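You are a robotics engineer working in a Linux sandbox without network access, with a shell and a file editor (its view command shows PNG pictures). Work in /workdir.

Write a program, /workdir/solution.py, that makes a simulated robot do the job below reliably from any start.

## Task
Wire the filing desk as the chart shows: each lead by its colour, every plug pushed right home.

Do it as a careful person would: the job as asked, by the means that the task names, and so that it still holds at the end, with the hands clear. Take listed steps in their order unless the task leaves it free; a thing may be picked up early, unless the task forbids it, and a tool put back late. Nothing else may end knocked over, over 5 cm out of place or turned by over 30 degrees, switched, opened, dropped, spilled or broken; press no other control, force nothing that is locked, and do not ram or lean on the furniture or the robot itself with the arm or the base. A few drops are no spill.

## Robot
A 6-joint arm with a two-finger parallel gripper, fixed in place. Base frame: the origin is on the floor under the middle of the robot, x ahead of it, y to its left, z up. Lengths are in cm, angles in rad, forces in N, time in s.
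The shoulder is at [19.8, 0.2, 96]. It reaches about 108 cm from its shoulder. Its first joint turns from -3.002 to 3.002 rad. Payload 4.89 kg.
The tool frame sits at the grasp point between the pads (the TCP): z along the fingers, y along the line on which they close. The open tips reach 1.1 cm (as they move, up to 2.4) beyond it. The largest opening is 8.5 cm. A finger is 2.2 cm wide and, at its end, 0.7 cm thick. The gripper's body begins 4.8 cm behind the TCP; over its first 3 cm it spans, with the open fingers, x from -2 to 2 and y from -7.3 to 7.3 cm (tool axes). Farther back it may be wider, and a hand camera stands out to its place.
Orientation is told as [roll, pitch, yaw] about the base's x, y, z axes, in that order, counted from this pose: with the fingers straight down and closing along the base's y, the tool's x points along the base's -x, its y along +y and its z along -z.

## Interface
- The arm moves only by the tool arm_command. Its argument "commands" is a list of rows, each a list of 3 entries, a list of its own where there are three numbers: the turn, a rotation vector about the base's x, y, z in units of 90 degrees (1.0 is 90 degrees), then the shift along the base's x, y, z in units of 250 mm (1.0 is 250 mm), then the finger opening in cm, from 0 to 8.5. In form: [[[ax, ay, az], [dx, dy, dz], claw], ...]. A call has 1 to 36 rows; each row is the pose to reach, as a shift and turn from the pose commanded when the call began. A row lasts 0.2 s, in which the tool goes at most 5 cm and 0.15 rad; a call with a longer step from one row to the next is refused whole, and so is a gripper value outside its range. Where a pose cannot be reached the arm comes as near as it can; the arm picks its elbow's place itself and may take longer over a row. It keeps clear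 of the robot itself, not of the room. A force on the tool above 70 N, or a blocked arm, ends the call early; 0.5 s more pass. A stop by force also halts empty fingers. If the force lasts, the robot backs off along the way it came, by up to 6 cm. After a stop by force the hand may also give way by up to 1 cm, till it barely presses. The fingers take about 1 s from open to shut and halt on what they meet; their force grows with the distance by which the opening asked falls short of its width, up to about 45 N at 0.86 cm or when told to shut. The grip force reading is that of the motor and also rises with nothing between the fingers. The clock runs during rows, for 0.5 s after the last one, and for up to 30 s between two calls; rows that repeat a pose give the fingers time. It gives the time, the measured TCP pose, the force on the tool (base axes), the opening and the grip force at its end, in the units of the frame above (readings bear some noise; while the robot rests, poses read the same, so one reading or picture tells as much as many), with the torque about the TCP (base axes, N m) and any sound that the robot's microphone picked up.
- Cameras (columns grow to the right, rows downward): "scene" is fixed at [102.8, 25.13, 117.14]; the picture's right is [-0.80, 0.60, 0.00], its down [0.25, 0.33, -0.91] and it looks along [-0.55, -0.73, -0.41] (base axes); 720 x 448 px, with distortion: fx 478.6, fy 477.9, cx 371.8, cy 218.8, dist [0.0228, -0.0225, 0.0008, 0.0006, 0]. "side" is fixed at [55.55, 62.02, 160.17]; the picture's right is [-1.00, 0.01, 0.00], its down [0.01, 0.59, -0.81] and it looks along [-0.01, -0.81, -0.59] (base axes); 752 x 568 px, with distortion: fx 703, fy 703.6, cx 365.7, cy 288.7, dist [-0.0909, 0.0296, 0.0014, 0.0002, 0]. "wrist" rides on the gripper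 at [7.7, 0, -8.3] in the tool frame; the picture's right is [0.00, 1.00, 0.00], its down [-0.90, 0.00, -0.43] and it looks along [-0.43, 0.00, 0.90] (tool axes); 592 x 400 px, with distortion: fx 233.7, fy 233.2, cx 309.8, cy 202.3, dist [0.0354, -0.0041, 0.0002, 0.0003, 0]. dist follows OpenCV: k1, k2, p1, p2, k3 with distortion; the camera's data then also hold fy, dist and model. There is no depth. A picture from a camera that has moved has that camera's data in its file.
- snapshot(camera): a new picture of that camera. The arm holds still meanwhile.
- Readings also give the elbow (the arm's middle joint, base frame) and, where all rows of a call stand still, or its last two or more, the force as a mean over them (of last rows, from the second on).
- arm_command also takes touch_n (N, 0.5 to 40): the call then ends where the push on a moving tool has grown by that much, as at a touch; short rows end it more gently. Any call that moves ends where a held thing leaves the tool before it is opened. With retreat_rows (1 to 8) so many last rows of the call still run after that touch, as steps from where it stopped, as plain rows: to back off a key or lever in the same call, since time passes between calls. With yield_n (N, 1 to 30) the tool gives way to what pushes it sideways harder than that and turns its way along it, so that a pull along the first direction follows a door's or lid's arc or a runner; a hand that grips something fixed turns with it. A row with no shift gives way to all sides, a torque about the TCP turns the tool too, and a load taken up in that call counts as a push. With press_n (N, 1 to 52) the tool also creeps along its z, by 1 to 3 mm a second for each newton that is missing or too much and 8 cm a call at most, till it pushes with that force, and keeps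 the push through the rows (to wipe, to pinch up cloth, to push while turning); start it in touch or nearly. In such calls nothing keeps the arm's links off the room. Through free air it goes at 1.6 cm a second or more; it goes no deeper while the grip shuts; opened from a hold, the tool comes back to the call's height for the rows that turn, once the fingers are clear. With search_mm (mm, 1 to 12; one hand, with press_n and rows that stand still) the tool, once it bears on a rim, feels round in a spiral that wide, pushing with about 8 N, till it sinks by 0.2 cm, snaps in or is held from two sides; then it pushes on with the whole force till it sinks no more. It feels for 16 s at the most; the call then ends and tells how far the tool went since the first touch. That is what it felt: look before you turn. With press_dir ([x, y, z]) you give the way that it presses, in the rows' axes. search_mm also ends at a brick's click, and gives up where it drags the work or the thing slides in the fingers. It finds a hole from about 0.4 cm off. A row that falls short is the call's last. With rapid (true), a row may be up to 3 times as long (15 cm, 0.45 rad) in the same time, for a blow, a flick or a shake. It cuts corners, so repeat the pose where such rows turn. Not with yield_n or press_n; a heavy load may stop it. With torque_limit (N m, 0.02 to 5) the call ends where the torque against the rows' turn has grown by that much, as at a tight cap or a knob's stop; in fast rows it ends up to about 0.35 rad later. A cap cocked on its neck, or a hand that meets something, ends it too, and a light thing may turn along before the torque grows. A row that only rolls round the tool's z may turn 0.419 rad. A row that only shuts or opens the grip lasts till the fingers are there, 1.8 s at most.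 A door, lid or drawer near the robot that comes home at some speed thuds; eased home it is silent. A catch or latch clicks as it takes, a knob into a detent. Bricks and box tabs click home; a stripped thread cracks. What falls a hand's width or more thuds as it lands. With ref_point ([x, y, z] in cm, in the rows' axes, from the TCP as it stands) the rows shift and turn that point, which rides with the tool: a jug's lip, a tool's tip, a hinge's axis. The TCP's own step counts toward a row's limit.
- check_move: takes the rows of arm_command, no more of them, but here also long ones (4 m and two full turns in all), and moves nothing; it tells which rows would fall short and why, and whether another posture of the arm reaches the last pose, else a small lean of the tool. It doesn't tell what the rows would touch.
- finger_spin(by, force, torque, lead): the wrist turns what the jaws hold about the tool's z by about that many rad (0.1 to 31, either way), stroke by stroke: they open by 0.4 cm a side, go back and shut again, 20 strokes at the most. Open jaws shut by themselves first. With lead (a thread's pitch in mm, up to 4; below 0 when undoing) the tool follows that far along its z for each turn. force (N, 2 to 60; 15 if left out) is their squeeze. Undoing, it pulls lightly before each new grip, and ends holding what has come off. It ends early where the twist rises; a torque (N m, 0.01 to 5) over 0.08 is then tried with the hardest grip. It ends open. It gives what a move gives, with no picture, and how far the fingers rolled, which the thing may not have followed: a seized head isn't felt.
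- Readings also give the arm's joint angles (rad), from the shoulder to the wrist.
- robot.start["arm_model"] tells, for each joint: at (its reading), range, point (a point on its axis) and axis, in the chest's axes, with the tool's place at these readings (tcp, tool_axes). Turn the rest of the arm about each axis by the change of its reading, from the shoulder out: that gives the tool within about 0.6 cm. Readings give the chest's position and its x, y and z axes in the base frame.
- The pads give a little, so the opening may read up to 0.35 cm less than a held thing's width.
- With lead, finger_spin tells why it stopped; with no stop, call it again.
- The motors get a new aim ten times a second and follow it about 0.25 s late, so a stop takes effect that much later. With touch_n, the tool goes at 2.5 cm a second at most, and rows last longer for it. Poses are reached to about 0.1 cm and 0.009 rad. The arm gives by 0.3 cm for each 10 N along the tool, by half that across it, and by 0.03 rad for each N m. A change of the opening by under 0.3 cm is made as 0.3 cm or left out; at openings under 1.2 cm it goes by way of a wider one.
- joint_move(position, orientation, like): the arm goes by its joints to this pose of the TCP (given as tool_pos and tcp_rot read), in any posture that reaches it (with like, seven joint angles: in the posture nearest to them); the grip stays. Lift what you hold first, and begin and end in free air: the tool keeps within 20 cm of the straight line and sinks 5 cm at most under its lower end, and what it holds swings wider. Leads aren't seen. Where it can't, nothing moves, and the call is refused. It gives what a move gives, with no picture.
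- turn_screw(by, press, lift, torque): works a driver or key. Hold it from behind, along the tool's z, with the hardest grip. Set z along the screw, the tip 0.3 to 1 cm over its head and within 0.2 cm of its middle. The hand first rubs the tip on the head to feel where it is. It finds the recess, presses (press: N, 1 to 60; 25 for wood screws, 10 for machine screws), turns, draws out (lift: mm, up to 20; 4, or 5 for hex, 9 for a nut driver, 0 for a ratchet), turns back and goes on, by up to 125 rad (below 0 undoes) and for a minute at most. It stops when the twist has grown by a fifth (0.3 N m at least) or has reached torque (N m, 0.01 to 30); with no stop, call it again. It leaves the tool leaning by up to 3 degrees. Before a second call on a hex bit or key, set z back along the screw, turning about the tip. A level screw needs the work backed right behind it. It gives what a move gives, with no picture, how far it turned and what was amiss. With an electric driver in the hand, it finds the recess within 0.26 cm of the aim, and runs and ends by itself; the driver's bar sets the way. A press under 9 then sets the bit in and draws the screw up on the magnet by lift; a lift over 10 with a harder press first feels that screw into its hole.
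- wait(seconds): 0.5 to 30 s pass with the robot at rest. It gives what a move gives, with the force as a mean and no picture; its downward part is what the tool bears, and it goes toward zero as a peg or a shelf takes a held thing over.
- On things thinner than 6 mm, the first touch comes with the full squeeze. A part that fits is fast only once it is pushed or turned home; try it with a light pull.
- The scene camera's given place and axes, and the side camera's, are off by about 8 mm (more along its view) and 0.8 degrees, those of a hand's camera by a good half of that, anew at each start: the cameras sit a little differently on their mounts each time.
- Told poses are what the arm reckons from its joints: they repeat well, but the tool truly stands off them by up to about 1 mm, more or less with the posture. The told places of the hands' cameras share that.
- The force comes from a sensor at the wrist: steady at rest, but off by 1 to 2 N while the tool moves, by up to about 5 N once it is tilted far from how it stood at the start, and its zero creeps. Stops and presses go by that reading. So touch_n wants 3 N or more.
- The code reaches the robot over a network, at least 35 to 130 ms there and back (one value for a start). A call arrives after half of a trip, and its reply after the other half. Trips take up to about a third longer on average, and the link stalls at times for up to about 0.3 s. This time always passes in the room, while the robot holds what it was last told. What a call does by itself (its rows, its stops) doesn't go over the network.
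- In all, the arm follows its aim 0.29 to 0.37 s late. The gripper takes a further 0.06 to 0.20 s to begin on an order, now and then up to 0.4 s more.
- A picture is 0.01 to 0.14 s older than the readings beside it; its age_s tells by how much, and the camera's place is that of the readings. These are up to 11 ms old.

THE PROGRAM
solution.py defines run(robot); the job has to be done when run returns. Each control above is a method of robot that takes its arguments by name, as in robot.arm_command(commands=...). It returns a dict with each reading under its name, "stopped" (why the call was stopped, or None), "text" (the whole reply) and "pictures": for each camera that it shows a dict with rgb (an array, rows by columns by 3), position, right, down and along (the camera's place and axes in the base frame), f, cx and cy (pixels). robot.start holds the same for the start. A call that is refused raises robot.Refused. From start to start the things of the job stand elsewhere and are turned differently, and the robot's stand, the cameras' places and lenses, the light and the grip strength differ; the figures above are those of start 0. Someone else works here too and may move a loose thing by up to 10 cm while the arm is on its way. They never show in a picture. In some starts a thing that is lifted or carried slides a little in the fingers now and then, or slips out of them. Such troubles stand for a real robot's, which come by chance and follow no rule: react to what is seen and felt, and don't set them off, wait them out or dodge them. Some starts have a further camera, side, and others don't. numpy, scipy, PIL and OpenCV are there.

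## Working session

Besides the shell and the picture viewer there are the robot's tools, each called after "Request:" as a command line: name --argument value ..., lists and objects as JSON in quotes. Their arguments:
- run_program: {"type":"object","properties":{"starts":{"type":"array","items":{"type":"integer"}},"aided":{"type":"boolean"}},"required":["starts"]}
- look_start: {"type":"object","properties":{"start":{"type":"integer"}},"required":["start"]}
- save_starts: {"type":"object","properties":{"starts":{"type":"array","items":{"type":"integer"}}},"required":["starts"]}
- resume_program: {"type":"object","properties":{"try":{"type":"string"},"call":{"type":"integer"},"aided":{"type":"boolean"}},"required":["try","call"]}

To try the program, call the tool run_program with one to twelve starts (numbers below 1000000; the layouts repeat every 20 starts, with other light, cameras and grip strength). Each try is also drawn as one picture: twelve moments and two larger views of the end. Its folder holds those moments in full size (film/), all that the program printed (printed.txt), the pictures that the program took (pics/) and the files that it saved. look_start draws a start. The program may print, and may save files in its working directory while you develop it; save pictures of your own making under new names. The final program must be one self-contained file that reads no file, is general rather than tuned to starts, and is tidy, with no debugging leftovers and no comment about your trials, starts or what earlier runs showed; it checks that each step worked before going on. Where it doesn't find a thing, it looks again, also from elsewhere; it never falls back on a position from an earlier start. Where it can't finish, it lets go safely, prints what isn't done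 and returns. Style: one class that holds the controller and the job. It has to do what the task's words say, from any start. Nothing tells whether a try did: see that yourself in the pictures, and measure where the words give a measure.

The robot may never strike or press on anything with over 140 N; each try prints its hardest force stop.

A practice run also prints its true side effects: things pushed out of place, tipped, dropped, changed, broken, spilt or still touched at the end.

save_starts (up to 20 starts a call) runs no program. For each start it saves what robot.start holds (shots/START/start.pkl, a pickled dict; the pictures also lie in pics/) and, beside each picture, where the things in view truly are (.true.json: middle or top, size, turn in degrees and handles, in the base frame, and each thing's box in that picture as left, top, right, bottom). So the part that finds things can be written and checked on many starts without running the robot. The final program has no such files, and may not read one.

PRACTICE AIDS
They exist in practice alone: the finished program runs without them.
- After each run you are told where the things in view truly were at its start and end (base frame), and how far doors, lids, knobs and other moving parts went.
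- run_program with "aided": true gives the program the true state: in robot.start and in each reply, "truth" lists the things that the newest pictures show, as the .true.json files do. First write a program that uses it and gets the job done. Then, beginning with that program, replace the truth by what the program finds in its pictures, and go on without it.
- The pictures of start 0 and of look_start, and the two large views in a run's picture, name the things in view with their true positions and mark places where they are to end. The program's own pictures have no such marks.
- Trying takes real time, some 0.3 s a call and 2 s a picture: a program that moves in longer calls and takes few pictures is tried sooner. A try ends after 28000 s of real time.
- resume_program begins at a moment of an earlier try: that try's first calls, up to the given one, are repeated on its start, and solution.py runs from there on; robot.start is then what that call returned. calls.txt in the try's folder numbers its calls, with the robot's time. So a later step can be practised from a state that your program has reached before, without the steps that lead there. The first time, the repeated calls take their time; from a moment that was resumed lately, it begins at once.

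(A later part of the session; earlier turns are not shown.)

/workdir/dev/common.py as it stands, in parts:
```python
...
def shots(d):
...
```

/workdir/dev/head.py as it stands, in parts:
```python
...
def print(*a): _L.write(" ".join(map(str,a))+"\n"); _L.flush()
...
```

```bash
cd /workdir; cat src/60_hands.py src/70_job.py
```

```text
    # ------------------------------------------------------------ handling a plug

    def grip_pose(self, colour, pose, back, low):
        """The tool's pose with the fingers this far behind a plug's middle and above its underside."""
        axes = self.hand(pose[3], GRIP_TILT + pose[4])
        height = low + 1.1 * np.sin(GRIP_TILT) - self.plug_size(colour)[1] / 2
        return self.plug_points(np.r_[pose[:5], 0], (0, -back, height)) - FINGER_REACH * axes[:, 2], axes

    def hand_is_clear(self, place, axes, opening):
        """Whether the fingers and knuckles stay off the board and the devices."""
        outline = ((1.1, opening / 2 + 0.7, 2.4), (0.9, opening / 2 + 1.35, 1.7), (1.4, opening / 2 + 1.4, -1.6),
                   (1.3, opening / 2 + 2.7, -2.6), (1.95, opening / 2 + 1.5, -3.2), (1.1, opening / 4 + 4.0, -4.9),
                   (1.95, opening / 4 + 2.2, -5.5), (1.1, 6.7, -7.2))
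        points = place + (np.array(outline)[:, None] * list(product((-1, 1), (-1, 1), (1,)))).reshape(-1, 3) @ axes.T
        x, y, z = points.T
        blocks = [(BOARD[0], BOARD[1], BOARD[2], BOARD[3])]
        blocks += [(left - 0.8, right + 0.8, 0.0, top) for left, right, _, top, _ in DEVICES.values()]
        return not any(((x > left - 0.15) & (x < right + 0.15) & (y > front - 0.15) & (z < top + 0.2)).any()
                       for left, right, front, top in blocks)

    def choose_grip(self, colour, pose, clutter):
        """The grip that disturbs least: (its cost, back, low, room at the left, room at the right)."""
        width, height = self.plug_size(colour)[:2]
        across, along, up = clutter.T
        grips = []
        for back, low, left, right in product((0.6, 0.9, 1.2, 1.5, 0.1, -0.5, -1.1), (0.2, 0.45), *[(0.6, 0.3)] * 2):
            place, axes = self.grip_pose(colour, pose, back, low)
            place = place + self.plug_points(np.r_[0, 0, 0, pose[3], 0, 0], ((right - left) / 2, 0, 0))
            if not self.hand_is_clear(place, axes, width + left + right):
                continue
            above = up - (pose[2] - height / 2 + low)
            reach = width / 2 + np.where(across < 0, left, right) + np.interp(above, (0.6, 0.8, 3.8, 4.8), (0.75, 1.4, 1.4, 2.7))
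            swept = (above > 0) & (abs(along + back + GRIP_TILT * above) < 1.2) & (abs(across) < reach)
            cost = swept.sum() * 0.15 ** 3
            cost += 0.05 * abs(back - 0.6) + 0.15 * (back < 0.5) + 0.1 * (low - 0.2) + 0.08 * (1.2 - left - right)
            grips.append((cost, back, low, left, right))
        return min(grips, default=None)

    def holds(self, colour):
        return abs(self.reply["grip_width"] - self.plug_size(colour)[0]) < 0.14

    def pick(self, colour, pose, grip):
        """Takes a plug and lifts it clear; tells whether it is in the fingers."""
        _, back, low, left, right = grip
        opening = self.plug_size(colour)[0] + left + right
        place, axes = self.grip_pose(colour, pose, back, low)
        aside = self.plug_points(np.r_[0, 0, 0, pose[3], 0, 0], ((right - left) / 2, 0, 0))
        above = place + aside
        self.follow([((*above[:2], HOVER_Z), axes), ((*above[:2], max(above[2] + 2.5, 8.0)), None)], opening=opening)
        if not self.move(above, step=0.5, touch_n=5):
            short = self.pose()[0][2] - above[2]
            self.note("descent stopped", round(short, 2))  # DEV
            if short > 0.45:
                self.rise()
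                return False
        self.move(self.pose(aimed=True)[0], opening=0.0)
        reached = self.pose()[0]
        self.note("gripped", colour, self.reply["grip_width"], np.round(grip, 2), self.force().round(1))  # DEV
        if not self.holds(colour):
            self.let_go(opening)
            return False
        self.held = axes.T @ (pose[:3] - reached) * [1, 0, 1]
        behind = self.plug_points(np.r_[0, 0, 0, pose[3], 0, 0], (0, -1.5, 0))
        self.follow([(reached + [0, 0, 0.6], None), (reached + behind + [0, 0, 2.0], None),
                     (reached + behind + [0, 0, max(CARRY_Z - pose[2], 3.0)], None)], step=1.5)
        return self.holds(colour)

    def let_go(self, opening):
        """Opens the fingers where they are and lifts them away."""
        self.move(self.pose(aimed=True)[0], opening=opening)
        self.rise()

    def carrying(self, middle, heading=0.0):
        """The tool's pose that holds the plug level with its middle here."""
        axes = self.hand(heading, GRIP_TILT)
        return np.asarray(middle, float) - axes @ self.held, axes

    def held_middle(self):
        place, axes = self.pose()
        return place + axes @ self.held

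    def carry(self, colour, x, y):
        """Brings the held plug over a place, facing the sockets; tells whether it is still held."""
        now = self.held_middle()
        lane = min(max(now[1], -14.0), -8.0) if abs(now[0] - x) > 3 else min(now[1], y)
        turning = (now[0], min(now[1], -5.0), CARRY_Z)
        waypoints = [(self.pose()[0] + np.subtract(turning, now), None), self.carrying((now[0], min(lane, turning[1]), CARRY_Z)),
                     self.carrying((x, lane, CARRY_Z)), self.carrying((x, y, CARRY_Z))]
        return self.follow(waypoints, step=2.5) and self.holds(colour)

    def push_home(self, colour, socket):
        """Pushes the held plug into a socket; tells whether it snapped home."""
        _, _, length, tip = self.plug_size(colour)
        touching = -length / 2 - tip
        for dx, dz in ((0, 0), (0, 0.17), (0, -0.17), (0.17, 0), (-0.17, 0)):
            x, z = SOCKETS[socket][0] + dx, SOCKET_Z + dz
            self.follow([self.carrying((x, touching - 0.7, z)), self.carrying((x, touching - 0.4, z))], step=1.0)
            self.tag = ("hand", colour, socket, self.held)  # DEV
            self.snapshot()  # DEV
            self.move(*self.carrying((x, touching + 0.45, z)), step=0.2, hold=1)
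            heard = self.heard
            first = (self.held_middle() - (x, touching, z)).round(2), self.force().round(1)  # DEV
            self.move(*self.carrying((x, HOME_Y + 0.75, z)), step=0.15, touch_n=max(26 + self.force()[1], 5))
            heard += self.heard
            self.note("push", colour, socket, dx, dz, *first, (self.held_middle() - (x, HOME_Y, z)).round(2), self.force().round(1), heard)  # DEV
            if "snap" in heard:
                self.move(self.pose()[0] + [0, 0.05, 0])
                return True
            self.move(*self.carrying((x, touching - 0.9, z)), step=0.5)
            if not self.holds(colour):
                break
        return False

    def lay_down(self, colour, near):
        """Lays the held plug on a bare piece of the desk; returns its rough pose, or None if it was lost."""
        if not self.carry(colour, near, -8.0):
            return None
        self.move(*self.carrying((near, -6.0, 10.0)), hold=1)
        self.tag = ("bare", colour)  # DEV
        plan = self.plan(self.snapshot(), (near - 14, -21), (near + 14, 0), 0.1)
        taken = np.max([found for name, found in plan["maps"].items() if name != colour] + [1 - plan["seen"]], axis=0)
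        own = cv2.morphologyEx(plan["maps"][colour], cv2.MORPH_OPEN, np.ones((9, 9), np.uint8))
        room = ndimage.distance_transform_edt(np.maximum(taken, own) < 0.6) * plan["step"]
        spots = np.array([(x, y, 0.0) for x in np.arange(near - 8, near + 8.1, 0.5) for y in np.arange(-15, -4.9, 0.5)])
        body = np.array([(0, 1.5, 0), (0, 0, 0), (0, -1.0, 0), (0, -2.0, 0)])
        clear = np.minimum(self.read(plan, room, spots[:, None] + body) + [0.8, 0, 0, 0.8], 2.6).min(1)
        x, y, _ = spots[np.argmax(clear - 0.04 * abs(spots[:, 0] - near) - 0.02 * abs(spots[:, 1] + 8))]
        height = self.plug_size(colour)[1] / 2
        self.note("lay down", colour, x, y, clear.max().round(1))  # DEV
        self.follow([self.carrying((x, y, CARRY_Z)), self.carrying((x, y, height + 1.5))], step=2.5)
        self.move(*self.carrying((x, y, height)), step=0.3, touch_n=4)
        self.let_go(self.plug_size(colour)[0] + 1.2)
        return np.array([x, y, height, 0, 0, 0])

    # -------------------------------------------------------------------- the job

    def hindrance(self, colour, other):
        """How much wiring one lead gets in the way of a loose plug of another."""
        left, right = (SOCKETS[socket][0] for socket in CHART[colour])
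        lying = [self.plug_points(pose, (0, along, 0))[:2] for pose in self.loose[colour] for along in (2, -14)]
        wired = [(x, y) for x in (left, right) for y in (0, -14)]

        def within(outline):
            hull = cv2.convexHull(np.array(outline, np.float32))
            return np.clip(1 + cv2.pointPolygonTest(hull, (float(other[0]), float(other[1])), True) / 3, 0, 1)

        beneath = sum(np.clip(2.5 - abs(other[0] - x) / 2, 0, 1) for x in (left, right)) * np.interp(other[1], (-17, -7), (0, 3))
        return beneath + within(wired) + within(lying + wired) + (1.5 * within(lying) if lying else 0)

    def next_lead(self, colours):
        """The lead to begin with, so that the wired leads cover as few loose plugs as can be."""
        cost = {(a, b): sum(self.hindrance(a, pose) for pose in self.loose[b]) for a, b in permutations(colours, 2)}
        order = min(permutations(colours), key=lambda order: sum(
            cost[a, b] for i, a in enumerate(order) for b in order[i + 1:]))
        self.note("order", order)  # DEV
        return order[0]

    def next_plug(self, colour):
        """The loose plug of a lead to take first and its socket: the one that goes ahead of the other."""
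        sockets, poses = self.open_sockets(colour), self.loose[colour]
        if len(sockets) == 1 or len(poses) == 1:
            return poses[0], min(sockets, key=lambda socket: abs(SOCKETS[socket][0] - poses[0][0]))
        poses = sorted(poses, key=lambda pose: self.plug_points(pose, (0, -3, 0))[0])
        rightward = sum(SOCKETS[socket][0] - pose[0] for socket, pose in zip(sockets, poses)) > 0
        return poses[int(rightward)], sockets[int(rightward)]

    def wire_plug(self, colour, rough, socket):
        """Brings one plug home, laying it down and taking it afresh where need be; tells whether it is home."""
        width, height, length, tip = self.plug_size(colour)
        x = SOCKETS[socket][0]
        for _ in range(3):
            found = self.examine(colour, rough)
            if found is None:
                return False
            pose, plans = found
            flat = abs(pose[2] - height / 2) < 0.25 and abs(pose[4]) < 0.12
            if flat:
                pose = np.array([*pose[:2], height / 2, pose[3], 0, 0])
            grip = self.choose_grip(colour, pose, self.clutter(colour, pose, plans))
            if grip is None:
                self.note("no grip")  # DEV
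                return False
            if not self.pick(colour, pose, grip):
                self.let_go(width + 1.2)
                return False
            if flat and grip[1] > 0.5:
                if self.carry(colour, x, -length / 2 - tip - 1.0) and self.push_home(colour, socket):
                    self.let_go(width + 1.2)
                    self.seated.add(socket)
                    return True
            rough = self.lay_down(colour, x) if self.holds(colour) else None
            if rough is None:
                self.let_go(width + 1.2)
                return False
        return False

    def wire_lead(self, colour):
        for _ in range(4):
            if not self.loose[colour]:
                return
            pose, socket = self.next_plug(colour)
            others = [other[0] for other in self.loose[colour] if other is not pose]
            done = self.wire_plug(colour, pose, socket)
            self.note("PLUG", colour, socket, done)  # DEV
            if not self.open_sockets(colour):
                return
            x = SOCKETS[socket][0]
            self.survey([colour], np.clip(others[0], x - 20, x + 20) if done and others else pose[0])

    def wire_desk(self):
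        self.locate_row()
        self.seated, self.loose = set(), {}
        tries = dict.fromkeys(CHART, 0)
        while True:
            colours = [colour for colour in CHART if self.open_sockets(colour) and tries[colour] < 2]
            if not colours:
                break
            self.survey(colours)
            fewest = min(tries[colour] for colour in colours)
            colour = self.next_lead([colour for colour in colours if tries[colour] == fewest])
            tries[colour] += 1
            self.wire_lead(colour)
        self.tag = "final"  # DEV
        for x in (2, 20, 38, 56, 72):  # DEV
            self.look_down(x, -10, 18)  # DEV
        self.move((38, -12, 25))
        print("not done:", [socket for socket in SOCKETS if socket not in self.seated])


def run(robot):
    wirer = DeskWirer()
    wirer.connect(robot)
    wirer.wire_desk()
```

```bash
cd /workdir; cat src/30_row.py; cat dev/devtools.py dev/build.py dev/res.py dev/common.py dev/lg.py dev/cl.py
```

```text
    # ------------------------------------------------------- the row of devices

    def set_row(self, pose):
        """pose: the row frame's origin in the base frame, and its turn about the vertical."""
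        self.row_pose = np.array(pose, float)
        self.row_origin = self.row_pose[:3]
        self.row_axes = Rotation.from_euler("z", pose[3]).as_matrix()

    @staticmethod
    def colour_blobs(rgb, hues):
        """Middles of the largest patches of a strong colour within these hues (degrees)."""
        hsv = cv2.cvtColor(cv2.GaussianBlur(rgb, (0, 0), 1.0), cv2.COLOR_RGB2HSV)
        hue = hsv[..., 0] * 2.0
        mask = (hue >= hues[0]) & (hue <= hues[1]) & (hsv[..., 1] > 100) & (hsv[..., 2] > 40)
        mask = cv2.morphologyEx(mask.astype(np.uint8), cv2.MORPH_CLOSE, np.ones((3, 3), np.uint8))
        mask = cv2.morphologyEx(mask, cv2.MORPH_OPEN, np.ones((3, 3), np.uint8))
        _, _, stats, middles = cv2.connectedComponentsWithStats(mask)
        order = 1 + np.argsort(-stats[1:, cv2.CC_STAT_AREA])[:20]
        return [middles[i] for i in order if stats[i, cv2.CC_STAT_AREA] >= 25]

    def row_likeness(self, view):
        """How well the picture shows the devices' colours where the row frame has them (up to 1)."""
        boxes = [(self.box_corners((left, 0, BOARD[3]), (right, depth, top)), colour)
                 for left, right, depth, top, colour in DEVICES.values()]
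        labels = np.zeros(view["rgb"].shape[:2], np.uint8)
        for i in sorted(range(len(boxes)), key=lambda i: -abs(boxes[i][0][:, 0].mean() - view["place"][0])):
            hull = cv2.convexHull(self.project(view, boxes[i][0]).astype(np.int32))
            cv2.fillConvexPoly(labels, hull, i + 1)
        seen = [view["rgb"][labels == i + 1] for i in range(len(boxes))]
        if min(map(len, seen)) < 10:
            return -1.0
        seen = np.concatenate([part[np.linspace(0, len(part) - 1, 200).astype(int)] for part in seen])
        wanted = np.repeat([colour for _, colour in boxes], 200, axis=0)
        mix = np.array([[0.2, 0.2, 0.2], [1.0, -1.0, 0.0], [0.0, 1.0, -1.0]]).T
        seen, wanted = ((colours - colours.mean(0)) @ mix for colours in (seen, wanted))
        return float((seen * wanted).sum() / np.sqrt((seen ** 2).sum() * (wanted ** 2).sum() + 1e-9))

    def guess_row(self, picture, on_wrist):
        """Likeness and rough pose of the row, from the teal and the blue device at its ends."""
        self.set_row(np.zeros(4))
        base = self.view(picture, on_wrist)
        ends = np.array([[(left + right) / 2, 0.3 * depth, 0.75 * top] for left, right, depth, top, _ in
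                         (DEVICES["signing unit"], DEVICES["line modem"])])
        best = (-1.0, None)
        blues = self.colour_blobs(base["rgb"], (208, 240))
        for teal in self.colour_blobs(base["rgb"], (168, 198)):
            for blue in blues:
                rays = self.rays(base, [teal, blue])
                if (rays[:, 2] > -0.05).any():
                    continue
                rays /= -rays[:, 2:]
                drop = (ends[1, 0] - ends[0, 0]) / max(np.linalg.norm(rays[1] - rays[0]), 1e-6)
                first, last = base["place"] + drop * rays
                turn = np.arctan2(*(last - first)[1::-1])
                axes = Rotation.from_euler("z", turn).as_matrix()
                middle = (first + last) / 2
                if not (40 < middle[2] < 120 and 35 < middle @ axes[:, 1] and np.hypot(*middle[:2]) < 130):
                    continue
                self.set_row([*(middle - axes @ ends.mean(0)), turn])
                likeness = self.row_likeness(self.view(picture, on_wrist))
                if likeness > best[0]:
                    best = (likeness, self.row_pose)
        return best

    @staticmethod
    def draw_fronts(x, z, step):
        """What the devices' fronts look like on a grid of places."""
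        def inside(distance):
            return np.clip(0.5 - distance / step, 0, 1)[..., None]

        def paint(distance, colour):
            image[:] += inside(distance) * (np.array(colour) - image)

        image = np.full(x.shape + (3,), 135.0)
        paint(np.maximum(np.maximum(BOARD[0] - x, x - BOARD[1]), abs(z - 1.6) - 1.4), (130, 88, 50))
        for left, right, _, top, colour in DEVICES.values():
            paint(np.maximum(np.maximum(left - x, x - right), np.maximum(BOARD[3] - z, z - top)), colour)
        for place, kind in SOCKETS.values():
            if x.min() - 1 < place < x.max() + 1:
                across, up = abs(x - place), abs(z - SOCKET_Z)
                half = SOCKET_HALF[kind]
                edge = np.hypot(across, up) - half[0] if kind == "barrel" else np.maximum(across - half[0], up - half[1])
                paint(edge - 0.12, (150, 150, 150))
                paint(edge, (28, 28, 28))
        return image.astype(np.float32)

    def match_front(self, view, middle, half, reach, step):
        """Where the picture shows the piece of the fronts round middle: (pixel, likeness) or None."""
        def grid(extra):
            counts = np.round(np.array(half) / step).astype(int) + extra
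            return np.meshgrid(middle[0] + step * np.arange(-counts[0], counts[0] + 1),
                               middle[2] + step * np.arange(-counts[1], counts[1] + 1))

        slack = int(reach / step)
        x, z = grid(slack)
        pixels = self.project(view, np.stack([x, 0 * x, z], -1))
        if not self.in_picture(view, pixels[slack:-slack, slack:-slack]).all():
            return None
        blur = 0.9 * np.linalg.norm(middle - view["place"]) / view["focal"][0] / step
        wanted = cv2.GaussianBlur(self.draw_fronts(*grid(0), step), (0, 0), blur)
        seen = self.sample(view["rgb"].astype(np.float32), pixels, cv2.BORDER_REPLICATE)
        score = cv2.matchTemplate(seen, wanted, cv2.TM_CCOEFF_NORMED)
        j, i = np.unravel_index(score.argmax(), score.shape)
        if min(i, j) == 0 or max(i, j) == 2 * slack:
            return None
        fine = [0.5 * (a - c) / min(a - 2 * b + c, -1e-9) for a, b, c in (score[j, i - 1:i + 2], score[j - 1:j + 2, i])]
        shift = step * np.array([i + fine[0] - slack, 0.0, j + fine[1] - slack])
        return self.project(view, middle + shift), float(score[j, i])

    def fit_row(self, sightings, free_mount, pixel_noise):
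        """Fits the row's pose, and the camera's mount, to sightings: (picture, points, pixels)."""
        def misfit(values):
            self.set_row(values[:4])
            if free_mount:
                self.mount = values[4:]
            errors = [(self.project(self.view(picture), points) - pixels).ravel() / pixel_noise
                      for picture, points, pixels in sightings]
            return np.concatenate(errors + [self.mount / ([0.6] * 3 + [0.012] * 3)])

        start = np.r_[self.row_pose, self.mount] if free_mount else self.row_pose
        fit = least_squares(misfit, start, loss="soft_l1", x_scale="jac")
        fit = least_squares(misfit, fit.x, loss="cauchy", x_scale="jac")
        return np.hypot(*misfit(fit.x)[:-6].reshape(-1, 2).T) * pixel_noise

    def fit_row_to_fronts(self, pictures):
        """Moves the row frame onto the devices' fronts; tells whether the pictures bear it out."""
        ends = list(DEVICES.values())
        joints = [ends[0][0]] + [(a[1] + b[0]) / 2 for a, b in zip(ends, ends[1:])] + [ends[-1][1]]
        for reach in (4.0, 2.0, 1.0):
            sightings = []
            for picture in pictures:
                view = self.view(picture)
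                points = [np.array([x, 0.0, 2.4]) for x in joints]
                found = [(point, self.match_front(view, point, (4.0, 2.8), reach, 0.12)) for point in points]
                found = [(point, match[0]) for point, match in found if match and match[1] > 0.6]
                if found:
                    sightings.append((picture, *map(np.array, zip(*found))))
            if sum(len(points) for _, points, _ in sightings) < 4:
                return False
            errors = self.fit_row(sightings, False, 2.0)
        return (errors < 4.0).sum() >= 4

    def sight_sockets(self, picture, reach):
        view = self.view(picture)
        found = []
        for place, _ in SOCKETS.values():
            point = np.array([place, 0.0, SOCKET_Z])
            towards = view["place"] - point
            if np.linalg.norm(towards) < 27 and -towards[1] > 0.35 * np.linalg.norm(towards):
                match = self.match_front(view, point, (1.0, 0.8), reach, 0.035)
                if match and match[1] > 0.8:
                    found.append((point, match[0]))
        return [(picture, *map(np.array, zip(*found)))] if found else []

    def fit_row_to_sockets(self, pictures):
        """Fits the row frame and the camera's mount to the sockets; tells whether they agree."""
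        for reach in (1.2, 0.4):
            sightings = sum((self.sight_sockets(picture, reach) for picture in pictures), [])
            if sum(len(points) for _, points, _ in sightings) < 10:
                return False
            errors = self.fit_row(sightings, True, 0.3)
        self.note("calibration", len(errors), np.median(errors).round(2), errors.max().round(2), self.mount.round(4), self.row_pose.round(3))  # DEV
        return (errors < 0.8).sum() >= 18

    def rough_row(self, pictures):
        guesses = [self.guess_row(picture, name == "wrist") for name, picture in pictures.items()]
        guesses = [guess for guess in guesses if guess[0] > 0.3]
        return max(guesses, key=lambda guess: guess[0])[1] if guesses else None

    def locate_row(self):
        """Finds the row of devices and calibrates the wrist camera on its sockets."""
        pictures = self.robot.start["pictures"]
        for look in range(6):
            pose = self.rough_row(pictures)
            if pose is not None and self.close_in_on_row(pose, 8.0 * (look % 3 - 1) * bool(look)):
                return
            self.look_around(look)
            pictures = {name: self.snapshot(name) for name in self.robot.start["pictures"]}
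        raise GiveUp("the row of devices was not found")

    def look_around(self, look):
        """Swings the raised hand to another bearing, its camera looking outward."""
        self.mount = np.zeros(6)
        self.set_row(np.zeros(4))
        place = self.pose()[0]
        now = np.arctan2(place[1], place[0])
        bearings = np.linspace(now, (0.0, 0.7, -0.7)[look % 3], 4)
        self.follow([((48 * np.cos(b), 48 * np.sin(b), 110.0), self.hand(b - np.pi / 2, 0.3)) for b in bearings])

    def close_in_on_row(self, pose, aside):
        self.set_row(pose)
        self.move((36.0 + aside, -15.0, 28.0), self.hand(0, 0.3))
        wide = self.snapshot()
        likeness, nearer = self.guess_row(wide, True)
        for start in ([nearer] if likeness > 0.3 else []) + [pose]:
            self.set_row(start)
            if self.fit_row_to_fronts([wide]):
                break
        else:
            return False
        self.note("rough", pose, nearer, round(likeness, 2), self.row_pose)  # DEV
        pictures = []
        for x, y, z, heading, tilt, roll in ((62, -8, 10, 0, 0.7, 0), (69, -5, 8, 0, 0.15, 0),
                                             (53, -7, 8, -0.6, 0.3, 0), (42, -7, 8, 0.6, 0.3, 0),
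                                             (33, -7, 10, 0, 0.2, 0.4), (22, -7, 10, 0, 0.2, -0.4),
                                             (13, -8, 10, 0, 0.7, 0), (4, -5, 8, 0, 0.15, 0)):
            poses = (((x, y, z), self.hand(share * heading, share * tilt, share * roll)) for share in (1, 0.7, 0.4))
            pose = next((pose for pose in poses if self.in_reach([pose])), None)
            if pose is None:
                continue
            if not self.follow([pose], hold=1):
                break
            pictures.append(self.snapshot())
            if len(pictures) == 1:
                self.fit_row_to_fronts([wide] + pictures)
        return self.fit_row_to_sockets(pictures)


import pickle as _pickle, time as _time
_LOG=[None]
def _note(self,*a):
    if not hasattr(self,'robot'):
        if getattr(self,'verbose',True): print(*a)
        return
    if _LOG[0] is None: _LOG[0]=open('log.txt','w')
    _LOG[0].write('%6.1f c%d '%(self.reply.get('time_s',0),getattr(self,'_calls',0))+' '.join(map(str,a))+'\n'); _LOG[0].flush()
DeskWirer.note=_note
np.set_printoptions(suppress=True,precision=3,linewidth=200)
def _trace(self,rows,options):
    self._calls=getattr(self,'_calls',0)+1
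    p,R=self.pose(); q,Q=self.pose(True)
    self.note('   mv',len(rows),q.round(2),'err',(p-q).round(2),Rotation.from_matrix(R@Q.T).as_rotvec().round(3),'F',self.force().round(1),'w',self.reply['grip_width'],self.reply['grasp_force'],self.reply.get('heard') or '',self.reply['stopped'] or '',options or '')
DeskWirer.trace=_trace
def _keep(self,picture,camera):
    self._calls=getattr(self,'_calls',0)+1
    rec={k:v for k,v in picture.items() if k!='rgb'}
    rec.update(call=self._calls,cam=camera,row=self.row_pose.copy(),mount=self.mount.copy(),tool=self.base_pose(),width=self.reply['grip_width'],joints=self.reply['joint angles'],tag=getattr(self,'tag',''))
    with open('shots.pkl','ab') as f: _pickle.dump(rec,f)
DeskWirer.keep=_keep
import glob,sys,re
def source(dev=True, extra=None):
    s=''.join(open(f).read() for f in sorted(glob.glob('/workdir/src/*.py')))
    if dev:
        s+=open('/workdir/dev/devtools.py').read()
        if extra: s+=open(extra).read()
    else:
        s=''.join(l for l in s.splitlines(True) if not l.rstrip().endswith('# DEV'))
    return s
def module(extra=None):
    import types; m=types.ModuleType('sol'); src=source(True,extra); open('/tmp/sol_dev.py','w').write(src); exec(compile(src,'/tmp/sol_dev.py','exec'),m.__dict__); return m
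if __name__=='__main__':
    a=sys.argv[1:]
    open('/workdir/solution.py','w').write(source(False) if a==['final'] else source(True,a[0] if a else None))
# res.py run call extra.py : build a solution that resumes with the calibration of that run
import sys,re,pickle; sys.path.insert(0,'/workdir/dev')
import build
run,call=sys.argv[1],int(sys.argv[2])
recs=[]
with open(f'/workdir/runs/{run}/shots.pkl','rb') as f:
    while True:
        try: recs.append(pickle.load(f))
        except EOFError: break
r=recs[-1]; seated=set()
for l in open(f'/workdir/runs/{run}/log.txt'):
    m=re.match(r'\s*[\d.]+ c(\d+) PLUG \w+ (.*) True',l)
    if m and int(m.group(1))<=call: seated.add(m.group(2))
s=build.source(True,sys.argv[3] if len(sys.argv)>3 else None)
s+=f'''
def _resume(self):
    self.set_row({r['row'].tolist()}); self.mount=np.array({r['mount'].tolist()}); self.seated={seated or 'set()'}; self._calls={call}
    self.opening=0.0 if self.reply['grasp_force']>15 else round(self.reply['grip_width'],1)
DeskWirer.locate_row=_resume
'''
open('/workdir/solution.py','w').write(s)
import pickle, cv2, numpy as np, json, glob
def load(i): return pickle.load(open(f'/workdir/shots/{i}/start.pkl','rb'))
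def truth(i):
    T={}
    for f in glob.glob(f'/workdir/shots/{i}/pics/*.true.json'):
        for t in json.load(open(f))['things']:
            T[(t['name'],tuple(t['centre']))]=t
    return list(T.values())
def proj(p,X):
    X=np.asarray(X,float); d=X-np.asarray(p['position'])
    x=d@np.asarray(p['right']); y=d@np.asarray(p['down']); z=d@np.asarray(p['along'])
    z=np.where(z>1e-3,z,np.nan)
    x=x/z;y=y/z; k1,k2,p1,p2,k3=p.get('dist',[0]*5)
    r2=x*x+y*y; r2=np.where(r2<4,r2,np.nan); g=1+r2*(k1+r2*(k2+r2*k3))
    xd=x*g+2*p1*x*y+p2*(r2+2*x*x); yd=y*g+p1*(r2+2*y*y)+2*p2*x*y
    return np.stack([p['f']*xd+p['cx'],p.get('fy',p['f'])*yd+p['cy']],-1)
def warp(p,X,interp=cv2.INTER_CUBIC):
    uv=np.nan_to_num(proj(p,X),nan=-100).astype(np.float32)
    return cv2.remap(p['rgb'],uv[...,0],uv[...,1],interp)
def shots(d):
    out=[]
    with open(f'{d}/shots.pkl','rb') as f:
        while True:
            try: r=pickle.load(f)
            except EOFError: break
            out.append(r)
    files=[x for x in sorted(glob.glob(f'{d}/pics/*.png'),key=lambda s:int(s.split('/')[-1].split('_')[0])) if not x.split('/')[-1].startswith('000_')]
    files=files[len(files)-len(out):] if len(files)>=len(out) else files
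    for r,f in zip(out,files): r['file']=f; r['rgb']=cv2.imread(f)[...,::-1].copy()
    return out
def mont(ims,n,name='/workdir/view/a.jpg'):
    h=max(i.shape[0] for i in ims); w=max(i.shape[1] for i in ims)
    ims=[np.pad(i,((0,h-i.shape[0]),(0,w-i.shape[1]),(0,0))) for i in ims]
    while len(ims)%n: ims.append(np.zeros_like(ims[0]))
    cv2.imwrite(name,np.vstack([np.hstack(ims[j:j+n]) for j in range(0,len(ims),n)])[...,::-1])
def vw(w,r,last=None):
    last=last or r
    w.set_row(last['row']); w.mount=last['mount']; return w.view(r,r['cam']=='wrist')
SURVEY={i:f'/workdir/runs/{"008" if i<3 else "010" if i<15 else "011"}_start{i}' for i in range(20)}
def true_plugs(w,things):
    out=[]
    for t in things:
        if t['name'].endswith('plug'):
            p=w.row_axes.T@(np.array(t['centre'])-w.row_origin)
            h=np.radians(t['yaw']+90)-w.row_pose[3]-np.pi/2
            out.append((t['name'].split()[0],p,(h+np.pi)%(2*np.pi)-np.pi,t['tilt']))
    return out
PAL={'red':(255,0,0),'orange':(255,140,0),'yellow':(255,255,0),'green':(0,220,0),'purple':(170,60,255),'black':(0,120,255),'white':(255,255,255)}
def paint(plan):
    im=np.zeros(plan['seen'].shape+(3,),np.float32)+30*plan['seen'][...,None]
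    for c,m in plan['maps'].items(): im+=m[...,None]*PAL[c]
    return np.clip(im,0,255).astype(np.uint8)
import sys,re
# compact story of a run: only plugs that did not go in at the first go are expanded
for d in sys.argv[1:]:
    print('==',d); buf=[]; good=[]
    for l in open(f'/workdir/runs/{d}/log.txt'):
        l=re.sub(r'np.float64\(([^)]*)\)',r'\1',l.rstrip()); l=re.sub(r' +',' ',l).replace('[ ','[')
        if ' mv ' in l:
            if 'passed its limit' in l or ' pop' in l or 'thud' in l or 'left the' in l: buf.append(l[:150]+'!')
            continue
        if 'survey' in l or 'rough' in l or 'calibration' in l or 'order' in l: continue
        buf.append(l[:130])
        if 'PLUG' in l:
            if 'True' in l and sum('close' in b for b in buf)==1 and sum('push' in b for b in buf)==1 and not any(b.endswith('!') or 'WARN' in b for b in buf): good.append(l.split()[3])
            else:
                if good: print('  ok:',' '.join(good)); good=[]
                print('\n'.join(buf))
            buf=[]
    if good: print('  ok:',' '.join(good))
    print('\n'.join(buf))
# show the close looks of given calls: cl.py run call call ...
import sys; sys.path.insert(0,'dev')
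import build; from common import *
M=build.module(); w=M.DeskWirer(); w.verbose=False; w.seated=set()
ims=[]
S=None
for a in sys.argv[1:]:
    if not a.isdigit(): S=shots('/workdir/runs/'+a); continue
    rs=[r for r in S if r['call']<=int(a) and r['tag'][:1]==('close',)][-3:]
    _,colour,rough=rs[0]['tag'][:3]; vw(w,rs[0])
    plans=[w.plan(r,rough[:2]-8,rough[:2]+8,0.08) for r in rs]
    pose=w.recognise(colour,rough,plans); print(a,colour,None if pose is None else pose.round(2))
    for k,pl in enumerate(plans):
        im=cv2.resize(np.clip(pl['rgb'],0,255).astype(np.uint8),None,fx=1.5,fy=1.5,interpolation=cv2.INTER_CUBIC)
        pm=cv2.resize(paint(pl),None,fx=1.5,fy=1.5)
        if pose is not None:
            W,H,L,_=w.plug_size(colour)
            c=w.on_plan(pl,w.plug_points(pose,w.box_corners((-W/2,-L/2,-H/2),(W/2,L/2,H/2))))
            cv2.polylines(pm,[cv2.convexHull(((c+0.5)*1.5*8-4).astype(np.int32))],True,(255,0,255),1,cv2.LINE_AA,3)
        ims+=[im[::-1],pm[::-1]]
mont(ims,6)
```

```bash
cd /workdir; ls runs; ls runs/014_start0 | head; cat dev/v1.py; python3 dev/v1.py 0 1 2 3 4 5; ls -la view
```

```text
002_start7
003_start16
004_start16
005_start16
006_start16
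007_start16
008_start0
008_start1
008_start2
008_start3
009_start3
010_start10
010_start11
010_start12
010_start13
010_start14
010_start3
010_start4
010_start5
010_start6
010_start7
010_start8
010_start9
011_start15
011_start16
011_start17
011_start18
011_start19
012_start16
013_start0
014_start0
014_start1
014_start2
014_start4
015_start4
calls.txt
film
film.png
log.txt
pics
printed.txt
shots.pkl
solution.py
import sys; sys.path.insert(0,'dev')
import build; from common import *
M=build.module(); w=M.DeskWirer()
def ortho(view,x0,x1,y0,y1,z,step):
    X,Y=np.meshgrid(np.arange(x0,x1,step),np.arange(y1,y0,-step))
    px=w.project(view,np.stack([X,Y,0*X+z],-1))
    return cv2.remap(view['rgb'],px.astype(np.float32),None,cv2.INTER_CUBIC)
ims=[]
for i in map(int,sys.argv[1:]):
    S=shots(SURVEY[i]); top=[r for r in S if r['tag']=='top']
    parts=[]
    edges=[-14,9,27,45,62,90]
    for k,r in enumerate(top):
        parts.append(ortho(vw(w,r,S[-1]),edges[k],edges[k+1],-30,3,0.5,0.0625))
    ims.append(np.hstack(parts))
mont(ims,1)
total 6676
drwxr-xr-x 2 agent agent   4096 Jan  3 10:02 .
drwxr-xr-x 9 agent agent   4096 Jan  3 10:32 ..
-rw-r--r-- 1 agent agent 956984 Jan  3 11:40 a.jpg
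-rw-r--r-- 1 agent agent 204864 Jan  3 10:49 b.jpg
-rw-r--r-- 1 agent agent 558101 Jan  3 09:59 scene_0.jpg
-rw-r--r-- 1 agent agent 572535 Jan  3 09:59 scene_12.jpg
-rw-r--r-- 1 agent agent 193998 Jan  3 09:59 scene_18.jpg
-rw-r--r-- 1 agent agent 586223 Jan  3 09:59 scene_6.jpg
-rw-r--r-- 1 agent agent 631714 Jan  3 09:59 side_0.jpg
-rw-r--r-- 1 agent agent 621840 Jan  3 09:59 side_12.jpg
-rw-r--r-- 1 agent agent 225222 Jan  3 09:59 side_18.jpg
-rw-r--r-- 1 agent agent 645024 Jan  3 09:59 side_6.jpg
-rw-r--r-- 1 agent agent 481977 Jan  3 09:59 wrist_0.jpg
-rw-r--r-- 1 agent agent 468645 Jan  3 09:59 wrist_12.jpg
-rw-r--r-- 1 agent agent 182035 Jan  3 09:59 wrist_18.jpg
-rw-r--r-- 1 agent agent 469190 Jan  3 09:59 wrist_6.jpg
```

View /workdir/view/a.jpg

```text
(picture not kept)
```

View /workdir/runs/014_start0/film.png

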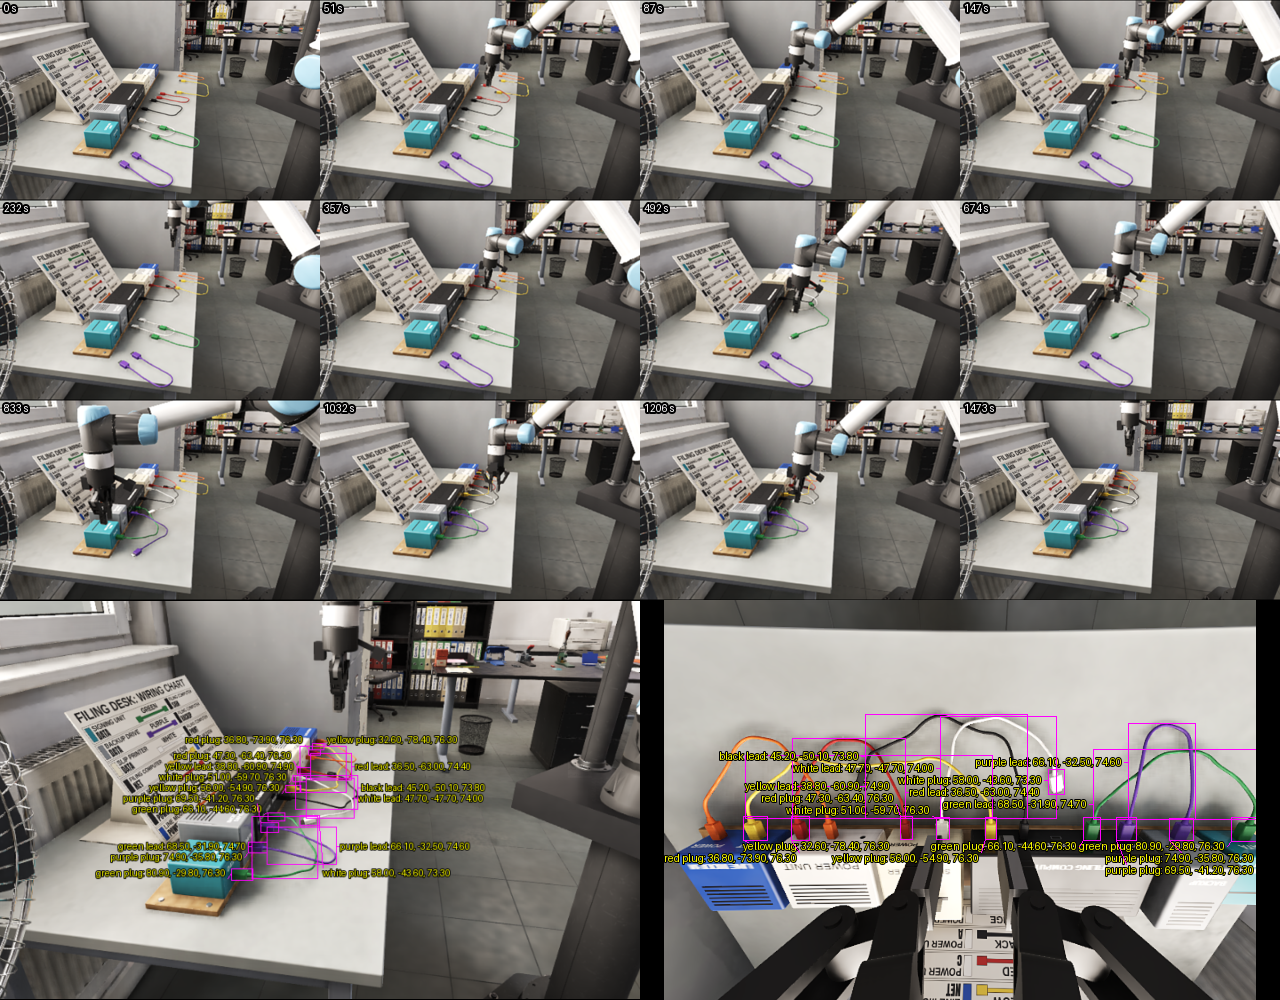

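```bash
cd /workdir; python3 dev/lg.py 014_start0 014_start4 | cut -c1-140 | head -150
```

```text
== 014_start0
  ok: red red
 111.9 c91 close black 0.5 [35.83 -5.34 0.22 -0.24 -0.1 -0.01] [0.98, 0.77, 0.95]
 118.6 c94 gripped black 1.21 [0. 0.6 0.2 0.6 0.6] [1. -0.2 1. ]
 125.1 c98 lay down black 53.9 -8.0 2.6
 136.1 c108 close black 0.44 [54.76 -8.14 0.28 -0.29 -0.42 -0.11] [0.7, 0.94, 0.89]
 142.8 c111 gripped black 1.21 [0. 0.6 0.2 0.6 0.6] [-2.1 -0.5 2.2]
 148.3 c115 lay down black 53.9 -8.0 2.6
 159.5 c125 close black 0.41 [54.26 -8.13 0.22 -0.14 -0.36 0.07] [0.69, 0.94, 0.98]
 164.9 c127 descent stopped 0.09
 166.5 c128 gripped black 1.21 [0. 0.6 0.2 0.6 0.6] [0.4 -0.9 0.3]
 171.9 c132 lay down black 53.9 -8.0 2.6
 178.1 c136 PLUG black power unit A False
  ok: black
 245.3 c184 close black 0.38 [55.14 -9.45 0.16 -1.02 -0.5 0.47] [0.89, 0.74, 0.96]
 251.9 c186 descent stopped 0.2
 253.2 c187 gripped black 1.21 [0.04 0.6 0.2 0.6 0.3 ] [-0.6 -0.1 -0.4]
 259.6 c191 lay down black 53.9 -8.0 2.6
 270.5 c201 close black 0.44 [54.05 -8.7 -0.02 -0.6 -0.49 0.18] [0.68, 0.85, 0.91]
 276.7 c203 descent stopped 0.37
 278.3 c204 gripped black 1.21 [0.01 0.6 0.2 0.6 0.6 ] [-1.1 -0.7 -0.2]
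 284.3 c208 lay down black 53.9 -8.0 2.6
 298.0 c218 close black 0.44 [54.2 -8.56 0.03 -0.56 -0.49 0.11] [0.83, 0.7, 0.91]
 303.9 c220 descent stopped 0.3
 305.5 c221 gripped black 1.21 [0. 0.6 0.2 0.6 0.6] [-0.7 -0.8 -0.5]
 311.4 c225 lay down black 54.4 -8.5 2.6
 317.9 c229 PLUG black power unit A False
 339.5 c247 close black 0.36 [54.5 -9.54 0.35 -0.63 -0.45 -0.06] [0.65, 0.76, 0.65]
 346.9 c250 gripped black 1.21 [0.01 0.6 0.2 0.6 0.6 ] [-0.5 -0.2 -0.9]
 353.2 c254 lay down black 53.9 -8.0 2.6
 367.1 c264 close black 0.45 [54. -7.98 0.03 -0.4 -0.4 0.13] [0.94, 0.72, 0.88]
 372.9 c266 descent stopped 0.29
 374.2 c267 gripped black 1.21 [0. 0.6 0.2 0.6 0.6] [-1.1 -0.2 0.1]
 379.9 c271 lay down black 53.9 -8.0 2.6
 391.5 c281 close black 0.48 [54.18 -8.66 0.12 -0.45 -0.43 -0.16] [0.88, 0.74, 0.93]
 397.4 c283 descent stopped 0.19
 399.9 c284 gripped black 1.21 [0. 0.6 0.2 0.6 0.6] [-0.1 -1. 0.1]
 405.6 c288 lay down black 53.9 -8.0 2.6
 411.9 c292 PLUG black power unit A False
  ok: white
 474.0 c340 close white 0.68 [21.98 -6.09 0.85 0.83 0.13 -0.19] [0.95, 0.96, 0.97]
 481.3 c343 gripped white 1.68 [0. 0.6 0.2 0.6 0.6] [0.5 0.5 -0.2]
 487.2 c347 lay down white 25.7 -8.0 2.6
 499.1 c357 close white 0.67 [25.6 -7.44 1. 0.29 0.01 0.15] [0.97, 0.91, 0.96]
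 505.3 c360 gripped white 1.72 [0. 0.6 0.2 0.6 0.6] [0.5 0.2 0. ]
 510.5 c364 lay down white 25.7 -8.0 2.6
 522.0 c374 close white 0.68 [25.59 -7.58 1.12 0.24 0.05 0.22] [0.97, 0.97, 0.96]
 528.3 c377 gripped white 1.76 [0. 0.6 0.2 0.6 0.6] [0.6 0.3 0.1]
 533.3 c381 lay down white 25.7 -8.0 2.6
 539.4 c385 PLUG white filing computer PRINT False
 546.2 c393 close white 0.66 [25.64 -7.58 1.1 0.22 0.04 0.24] [0.96, 0.93, 0.95]
 552.8 c396 gripped white 1.76 [0. 0.6 0.2 0.6 0.6] [0.7 0.1 0. ]
 557.7 c400 lay down white 25.7 -8.0 2.6
 569.9 c410 close white 0.67 [25.56 -7.68 1.03 0.19 0.04 0.22] [0.96, 0.86, 0.94]
 576.4 c413 gripped white 1.76 [0. 0.6 0.2 0.6 0.6] [0.7 0. 0.1]
 581.3 c417 lay down white 25.7 -8.0 2.6
 593.7 c427 close white 0.65 [25.63 -7.68 1.17 0.16 0.04 0.25] [0.84, 0.97, 0.96]
 600.3 c430 gripped white 1.79 [0. 0.6 0.2 0.6 0.6] [0.8 0.3 -0.2]
 605.2 c434 lay down white 25.7 -8.0 2.6
 611.1 c438 PLUG white filing computer PRINT False
 617.9 c446 close white 0.67 [25.52 -7.71 1.06 0.16 0.01 0.2 ] [0.85, 0.97, 0.96]
 624.4 c449 gripped white 1.79 [0. 0.6 0.2 0.6 0.6] [0.4 0.3 -0.4]
 629.3 c453 lay down white 25.7 -8.0 2.6
 640.6 c463 close white 0.65 [25.6 -7.69 1.09 0.15 0.02 0.25] [0.77, 0.97, 0.96]
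 647.0 c466 gripped white 1.79 [0. 0.6 0.2 0.6 0.6] [0.3 -0.2 0. ]
 652.0 c470 lay down white 25.7 -8.0 2.6
 664.1 c480 close white 0.65 [25.57 -7.57 1.07 0.15 -0.01 -0.13] [0.96, 0.88, 0.96]
 670.4 c483 gripped white 1.76 [0. 0.6 0.2 0.6 0.6] [0.4 -0.2 -0.4]
 675.4 c487 lay down white 25.7 -8.0 2.6
 681.4 c491 PLUG white filing computer PRINT False
  ok: green
 736.2 c529 close green 0.74 [26.85 -11.41 0.73 -1.51 -0.11 0.15] [0.93, 0.9, 0.93]
 744.6 c532 gripped green 1.72 [0.37 -1.1 0.45 0.6 0.6 ] [0.5 -0.9 -0.2]
 751.7 c536 lay down green 20.9 -9.0 2.6
 763.1 c546 close green 0.74 [20.49 -8.91 0.58 -0.47 0.06 0.04] [0.94, 0.91, 0.99]
 769.8 c549 gripped green 1.68 [0. 0.6 0.2 0.6 0.6] [0.7 -0.8 -0.1]
 780.0 c555 push green filing computer SIGN 0 0 [-0.04 0.13 0.01] [2.4 -10.3 1. ] [0. -0.05 0.01] [1.8 -23.6 3.6] snap
 783.5 c558 PLUG green filing computer SIGN True
  ok: purple purple yellow yellow orange orange
1027.6 c718 close black 0.41 [36.04 -14.72 0.11 1.51 0.01 -0.13] [0.61, 0.63, 0.57]
1034.9 c720 descent stopped 0.28
1036.4 c721 gripped black 0.35 [0.03 0.6 0.2 0.6 0.6 ] [0.3 -0.7 0.3]
1040.2 c724 PLUG black power unit A False
1064.2 c742 close black 0.37 [53.5 -8.78 -0.05 -0.56 -0.37 0.25] [0.58, 0.58, 0.85]
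1070.0 c744 descent stopped 0.97
1073.0 c746 PLUG black power unit A False
1094.8 c764 close black 0.38 [53.57 -8.71 -0.01 -0.58 -0.34 -0.15] [0.61, 0.6, 0.78]
1100.8 c766 descent stopped 0.88
1103.8 c768 PLUG black power unit A False
1124.5 c786 close black 0.42 [35.24 -14.5 0.04 1.46 -0.05 -0.16] [0.56, 0.55, 0.54]
1131.6 c788 descent stopped 0.26
1137.4 c789 gripped black 0.43 [0.02 0.6 0.2 0.6 0.6 ] [-0.2 -0.1 -0.5]
1141.1 c792 PLUG black power unit A False
1171.9 c818 close white 0.67 [23.88 -6.22 0.93 0.61 -0.22 -0.12] [0.98, 0.98, 0.97]
1178.8 c821 gripped white 1.72 [0. 0.6 0.2 0.6 0.6] [0.2 -0.9 -1.2]
1184.3 c825 lay down white 25.7 -8.0 2.6
1195.8 c835 close white 0.65 [25.85 -7.49 1.02 0.35 -0.21 0.13] [1.0, 0.98, 0.95]
1202.3 c838 gripped white 1.68 [0. 0.6 0.2 0.6 0.6] [-0.3 -0.9 -1.4]
1207.4 c842 lay down white 25.7 -8.0 2.6
1219.2 c852 close white 0.66 [25.85 -7.65 0.97 0.35 -0.22 0.13] [1.0, 0.93, 0.96]
1225.4 c855 gripped white 1.72 [0. 0.6 0.2 0.6 0.6] [-0.1 -1. -1.4]
1230.5 c859 lay down white 25.7 -8.0 2.6
1237.0 c863 PLUG white filing computer PRINT False
1243.8 c871 close white 0.67 [25.89 -7.58 1. 0.34 -0.22 0.03] [1.0, 0.97, 0.94]
1250.4 c874 gripped white 1.68 [0. 0.6 0.2 0.6 0.6] [0.1 -1.3 -1.5]
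1255.5 c878 lay down white 25.7 -8.0 2.6
1268.7 c888 close white 0.67 [25.86 -7.53 1. 0.35 -0.22 0.12] [0.98, 1.0, 0.95]
1275.2 c891 gripped white 1.72 [0. 0.6 0.2 0.6 0.6] [0. -1.1 -1.4]
1280.3 c895 lay down white 25.7 -8.0 2.6
1291.8 c905 close white 0.67 [25.89 -7.6 1.02 0.35 -0.22 0.11] [0.97, 1.0, 0.95]
1298.4 c908 gripped white 1.68 [0. 0.6 0.2 0.6 0.6] [-0.2 -1. -1.7]
1303.5 c912 lay down white 25.7 -8.0 2.6
1309.9 c916 PLUG white filing computer PRINT False
1317.0 c924 close white 0.67 [25.82 -7.5 1. 0.35 -0.22 0.16] [0.97, 0.98, 0.94]
1323.5 c927 gripped white 1.72 [0. 0.6 0.2 0.6 0.6] [-0.1 -1. -1.4]
1328.7 c931 lay down white 25.7 -8.0 2.6
1339.9 c941 close white 0.66 [25.85 -7.6 1.04 0.35 -0.23 0.15] [1.0, 0.93, 0.95]
1346.2 c944 gripped white 1.68 [0. 0.6 0.2 0.6 0.6] [-0.1 -1.2 -1.4]
1351.3 c948 lay down white 25.7 -8.0 2.6
1364.5 c958 close white 0.65 [25.85 -7.51 0.99 0.34 -0.21 0.02] [1.0, 0.99, 0.93]
1370.8 c961 gripped white 1.68 [0. 0.6 0.2 0.6 0.6] [-0.2 -0.6 -1.2]
1375.9 c965 lay down white 25.7 -8.0 2.6
1382.7 c969 PLUG white filing computer PRINT False
1389.7 c977 close white 0.67 [25.83 -7.61 1. 0.35 -0.23 0.12] [0.94, 1.0, 0.96]
1396.6 c980 gripped white 1.68 [0. 0.6 0.2 0.6 0.6] [0. -0.9 -1.6]
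1402.0 c984 lay down white 25.7 -8.0 2.6
1414.9 c994 close white 0.67 [25.88 -7.63 1.04 0.35 -0.2 0.14] [1.0, 0.99, 0.93]
1421.4 c997 gripped white 1.68 [0. 0.6 0.2 0.6 0.6] [0.1 -0.7 -1.6]
1426.5 c1001 lay down white 25.7 -8.0 2.6
1440.6 c1011 close white 0.65 [25.9 -7.5 1.01 0.35 -0.21 0.05] [0.98, 0.97, 0.94]
1447.1 c1014 gripped white 1.72 [0. 0.6 0.2 0.6 0.6] [-0. -1.1 -1.3]
1452.2 c1018 lay down white 25.7 -8.0 2.6
1458.6 c1022 PLUG white filing computer PRINT False

== 014_start4
 38.8 c43 close red 0.75 [46.03 -7.37 0.6 -0.11 0.02 0.04] [1.0, 1.0, 1.0]
 45.5 c46 gripped red 1.19 [0.27 -0.5 0.2 0.3 0.6 ] [0.4 0.8 0.2]
 51.3 c50 lay down red 63.3 -8.0 2.6
 62.1 c60 close red 0.77 [63.18 -7.78 0.66 -0.3 -0.07 -0. ] [1.0, 1.0, 1.0]
 68.6 c63 gripped red 1.19 [0.15 0.6 0.2 0.3 0.6 ] [-0. 0.4 0.2]
 78.2 c69 push red power unit C 0 0 [-0.03 0.3 0.04] [-1.6 -5.2 1.5] [-0.06 0. 0.01] [-2.1 -22.5 4.4] snap
 81.6 c72 PLUG red power unit C True
  ok: red black black white white green
 292.5 c220 close green 0.81 [28.64 -7.89 1.32 -1.55 -0.3 0.13] [1.0, 1.0, 0.97]
 300.6 c223 gripped green 1.77 [0.3 -1.1 0.2 0.6 0.6] [-0.2 0.1 0.9]
 307.7 c227 lay down green 20.9 -8.0 2.6
 318.4 c237 close green 0.75 [20.59 -7.78 0.58 -0.34 -0.01 -0. ] [0.97, 0.98, 0.98]
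 325.2 c240 gripped green 1.67 [0. 0.6 0.2 0.6 0.6] [-0.2 0.8 0.1]
 334.8 c246 push green filing computer SIGN 0 0 [-0.04 0.21 0.06] [0.4 -6.7 1.7] [-0.02 0.03 0.05] [0.5 -21. 4.3] snap
 338.6 c249 PLUG green filing computer SIGN True
```

```bash
cd /workdir; python3 dev/cl.py 014_start0 108 357 718 835 014_start4 220; python3 - <<'E'
import sys; sys.path.insert(0,'dev')
from common import *
for r in ('0','1','2','4'):
    S=shots('runs/014_start'+r)
    print(r,[(s['call'],s['tag'][1][0:2]) for s in S if s['tag'][:1]==('close',) and s['tag'][1] in('black','white')][2::3])
E
```

```text
108 black [54.76 -8.14  0.28 -0.29 -0.42 -0.11]
357 white [25.6  -7.44  1.    0.29  0.01  0.15]
718 black [ 36.04 -14.72   0.11   1.51   0.01  -0.13]
835 white [25.85 -7.49  1.02  0.35 -0.21  0.13]
220 green [28.64 -7.89  1.32 -1.55 -0.3   0.13]
0 [(91, 'bl'), (108, 'bl'), (125, 'bl'), (154, 'bl'), (184, 'bl'), (201, 'bl'), (218, 'bl'), (247, 'bl'), (264, 'bl'), (281, 'bl'), (320, 'wh'), (340, 'wh'), (357, 'wh'), (374, 'wh'), (393, 'wh'), (410, 'wh'), (427, 'wh'), (446, 'wh'), (463, 'wh'), (480, 'wh'), (718, 'bl'), (742, 'bl'), (764, 'bl'), (786, 'bl'), (818, 'wh'), (835, 'wh'), (852, 'wh'), (871, 'wh'), (888, 'wh'), (905, 'wh'), (924, 'wh'), (941, 'wh'), (958, 'wh'), (977, 'wh'), (994, 'wh'), (1011, 'wh')]
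1 [(152, 'bl'), (169, 'bl'), (185, 'bl'), (201, 'bl'), (233, 'wh'), (259, 'wh'), (282, 'wh'), (294, 'wh'), (501, 'bl'), (521, 'bl'), (538, 'bl'), (555, 'bl'), (575, 'wh'), (595, 'wh')]
2 [(91, 'bl'), (115, 'bl'), (131, 'bl'), (147, 'bl'), (173, 'wh'), (444, 'bl'), (466, 'bl'), (482, 'bl'), (498, 'bl'), (524, 'wh'), (546, 'wh'), (568, 'wh'), (590, 'wh')]
4 [(108, 'bl'), (128, 'bl'), (154, 'wh'), (174, 'wh')]
```

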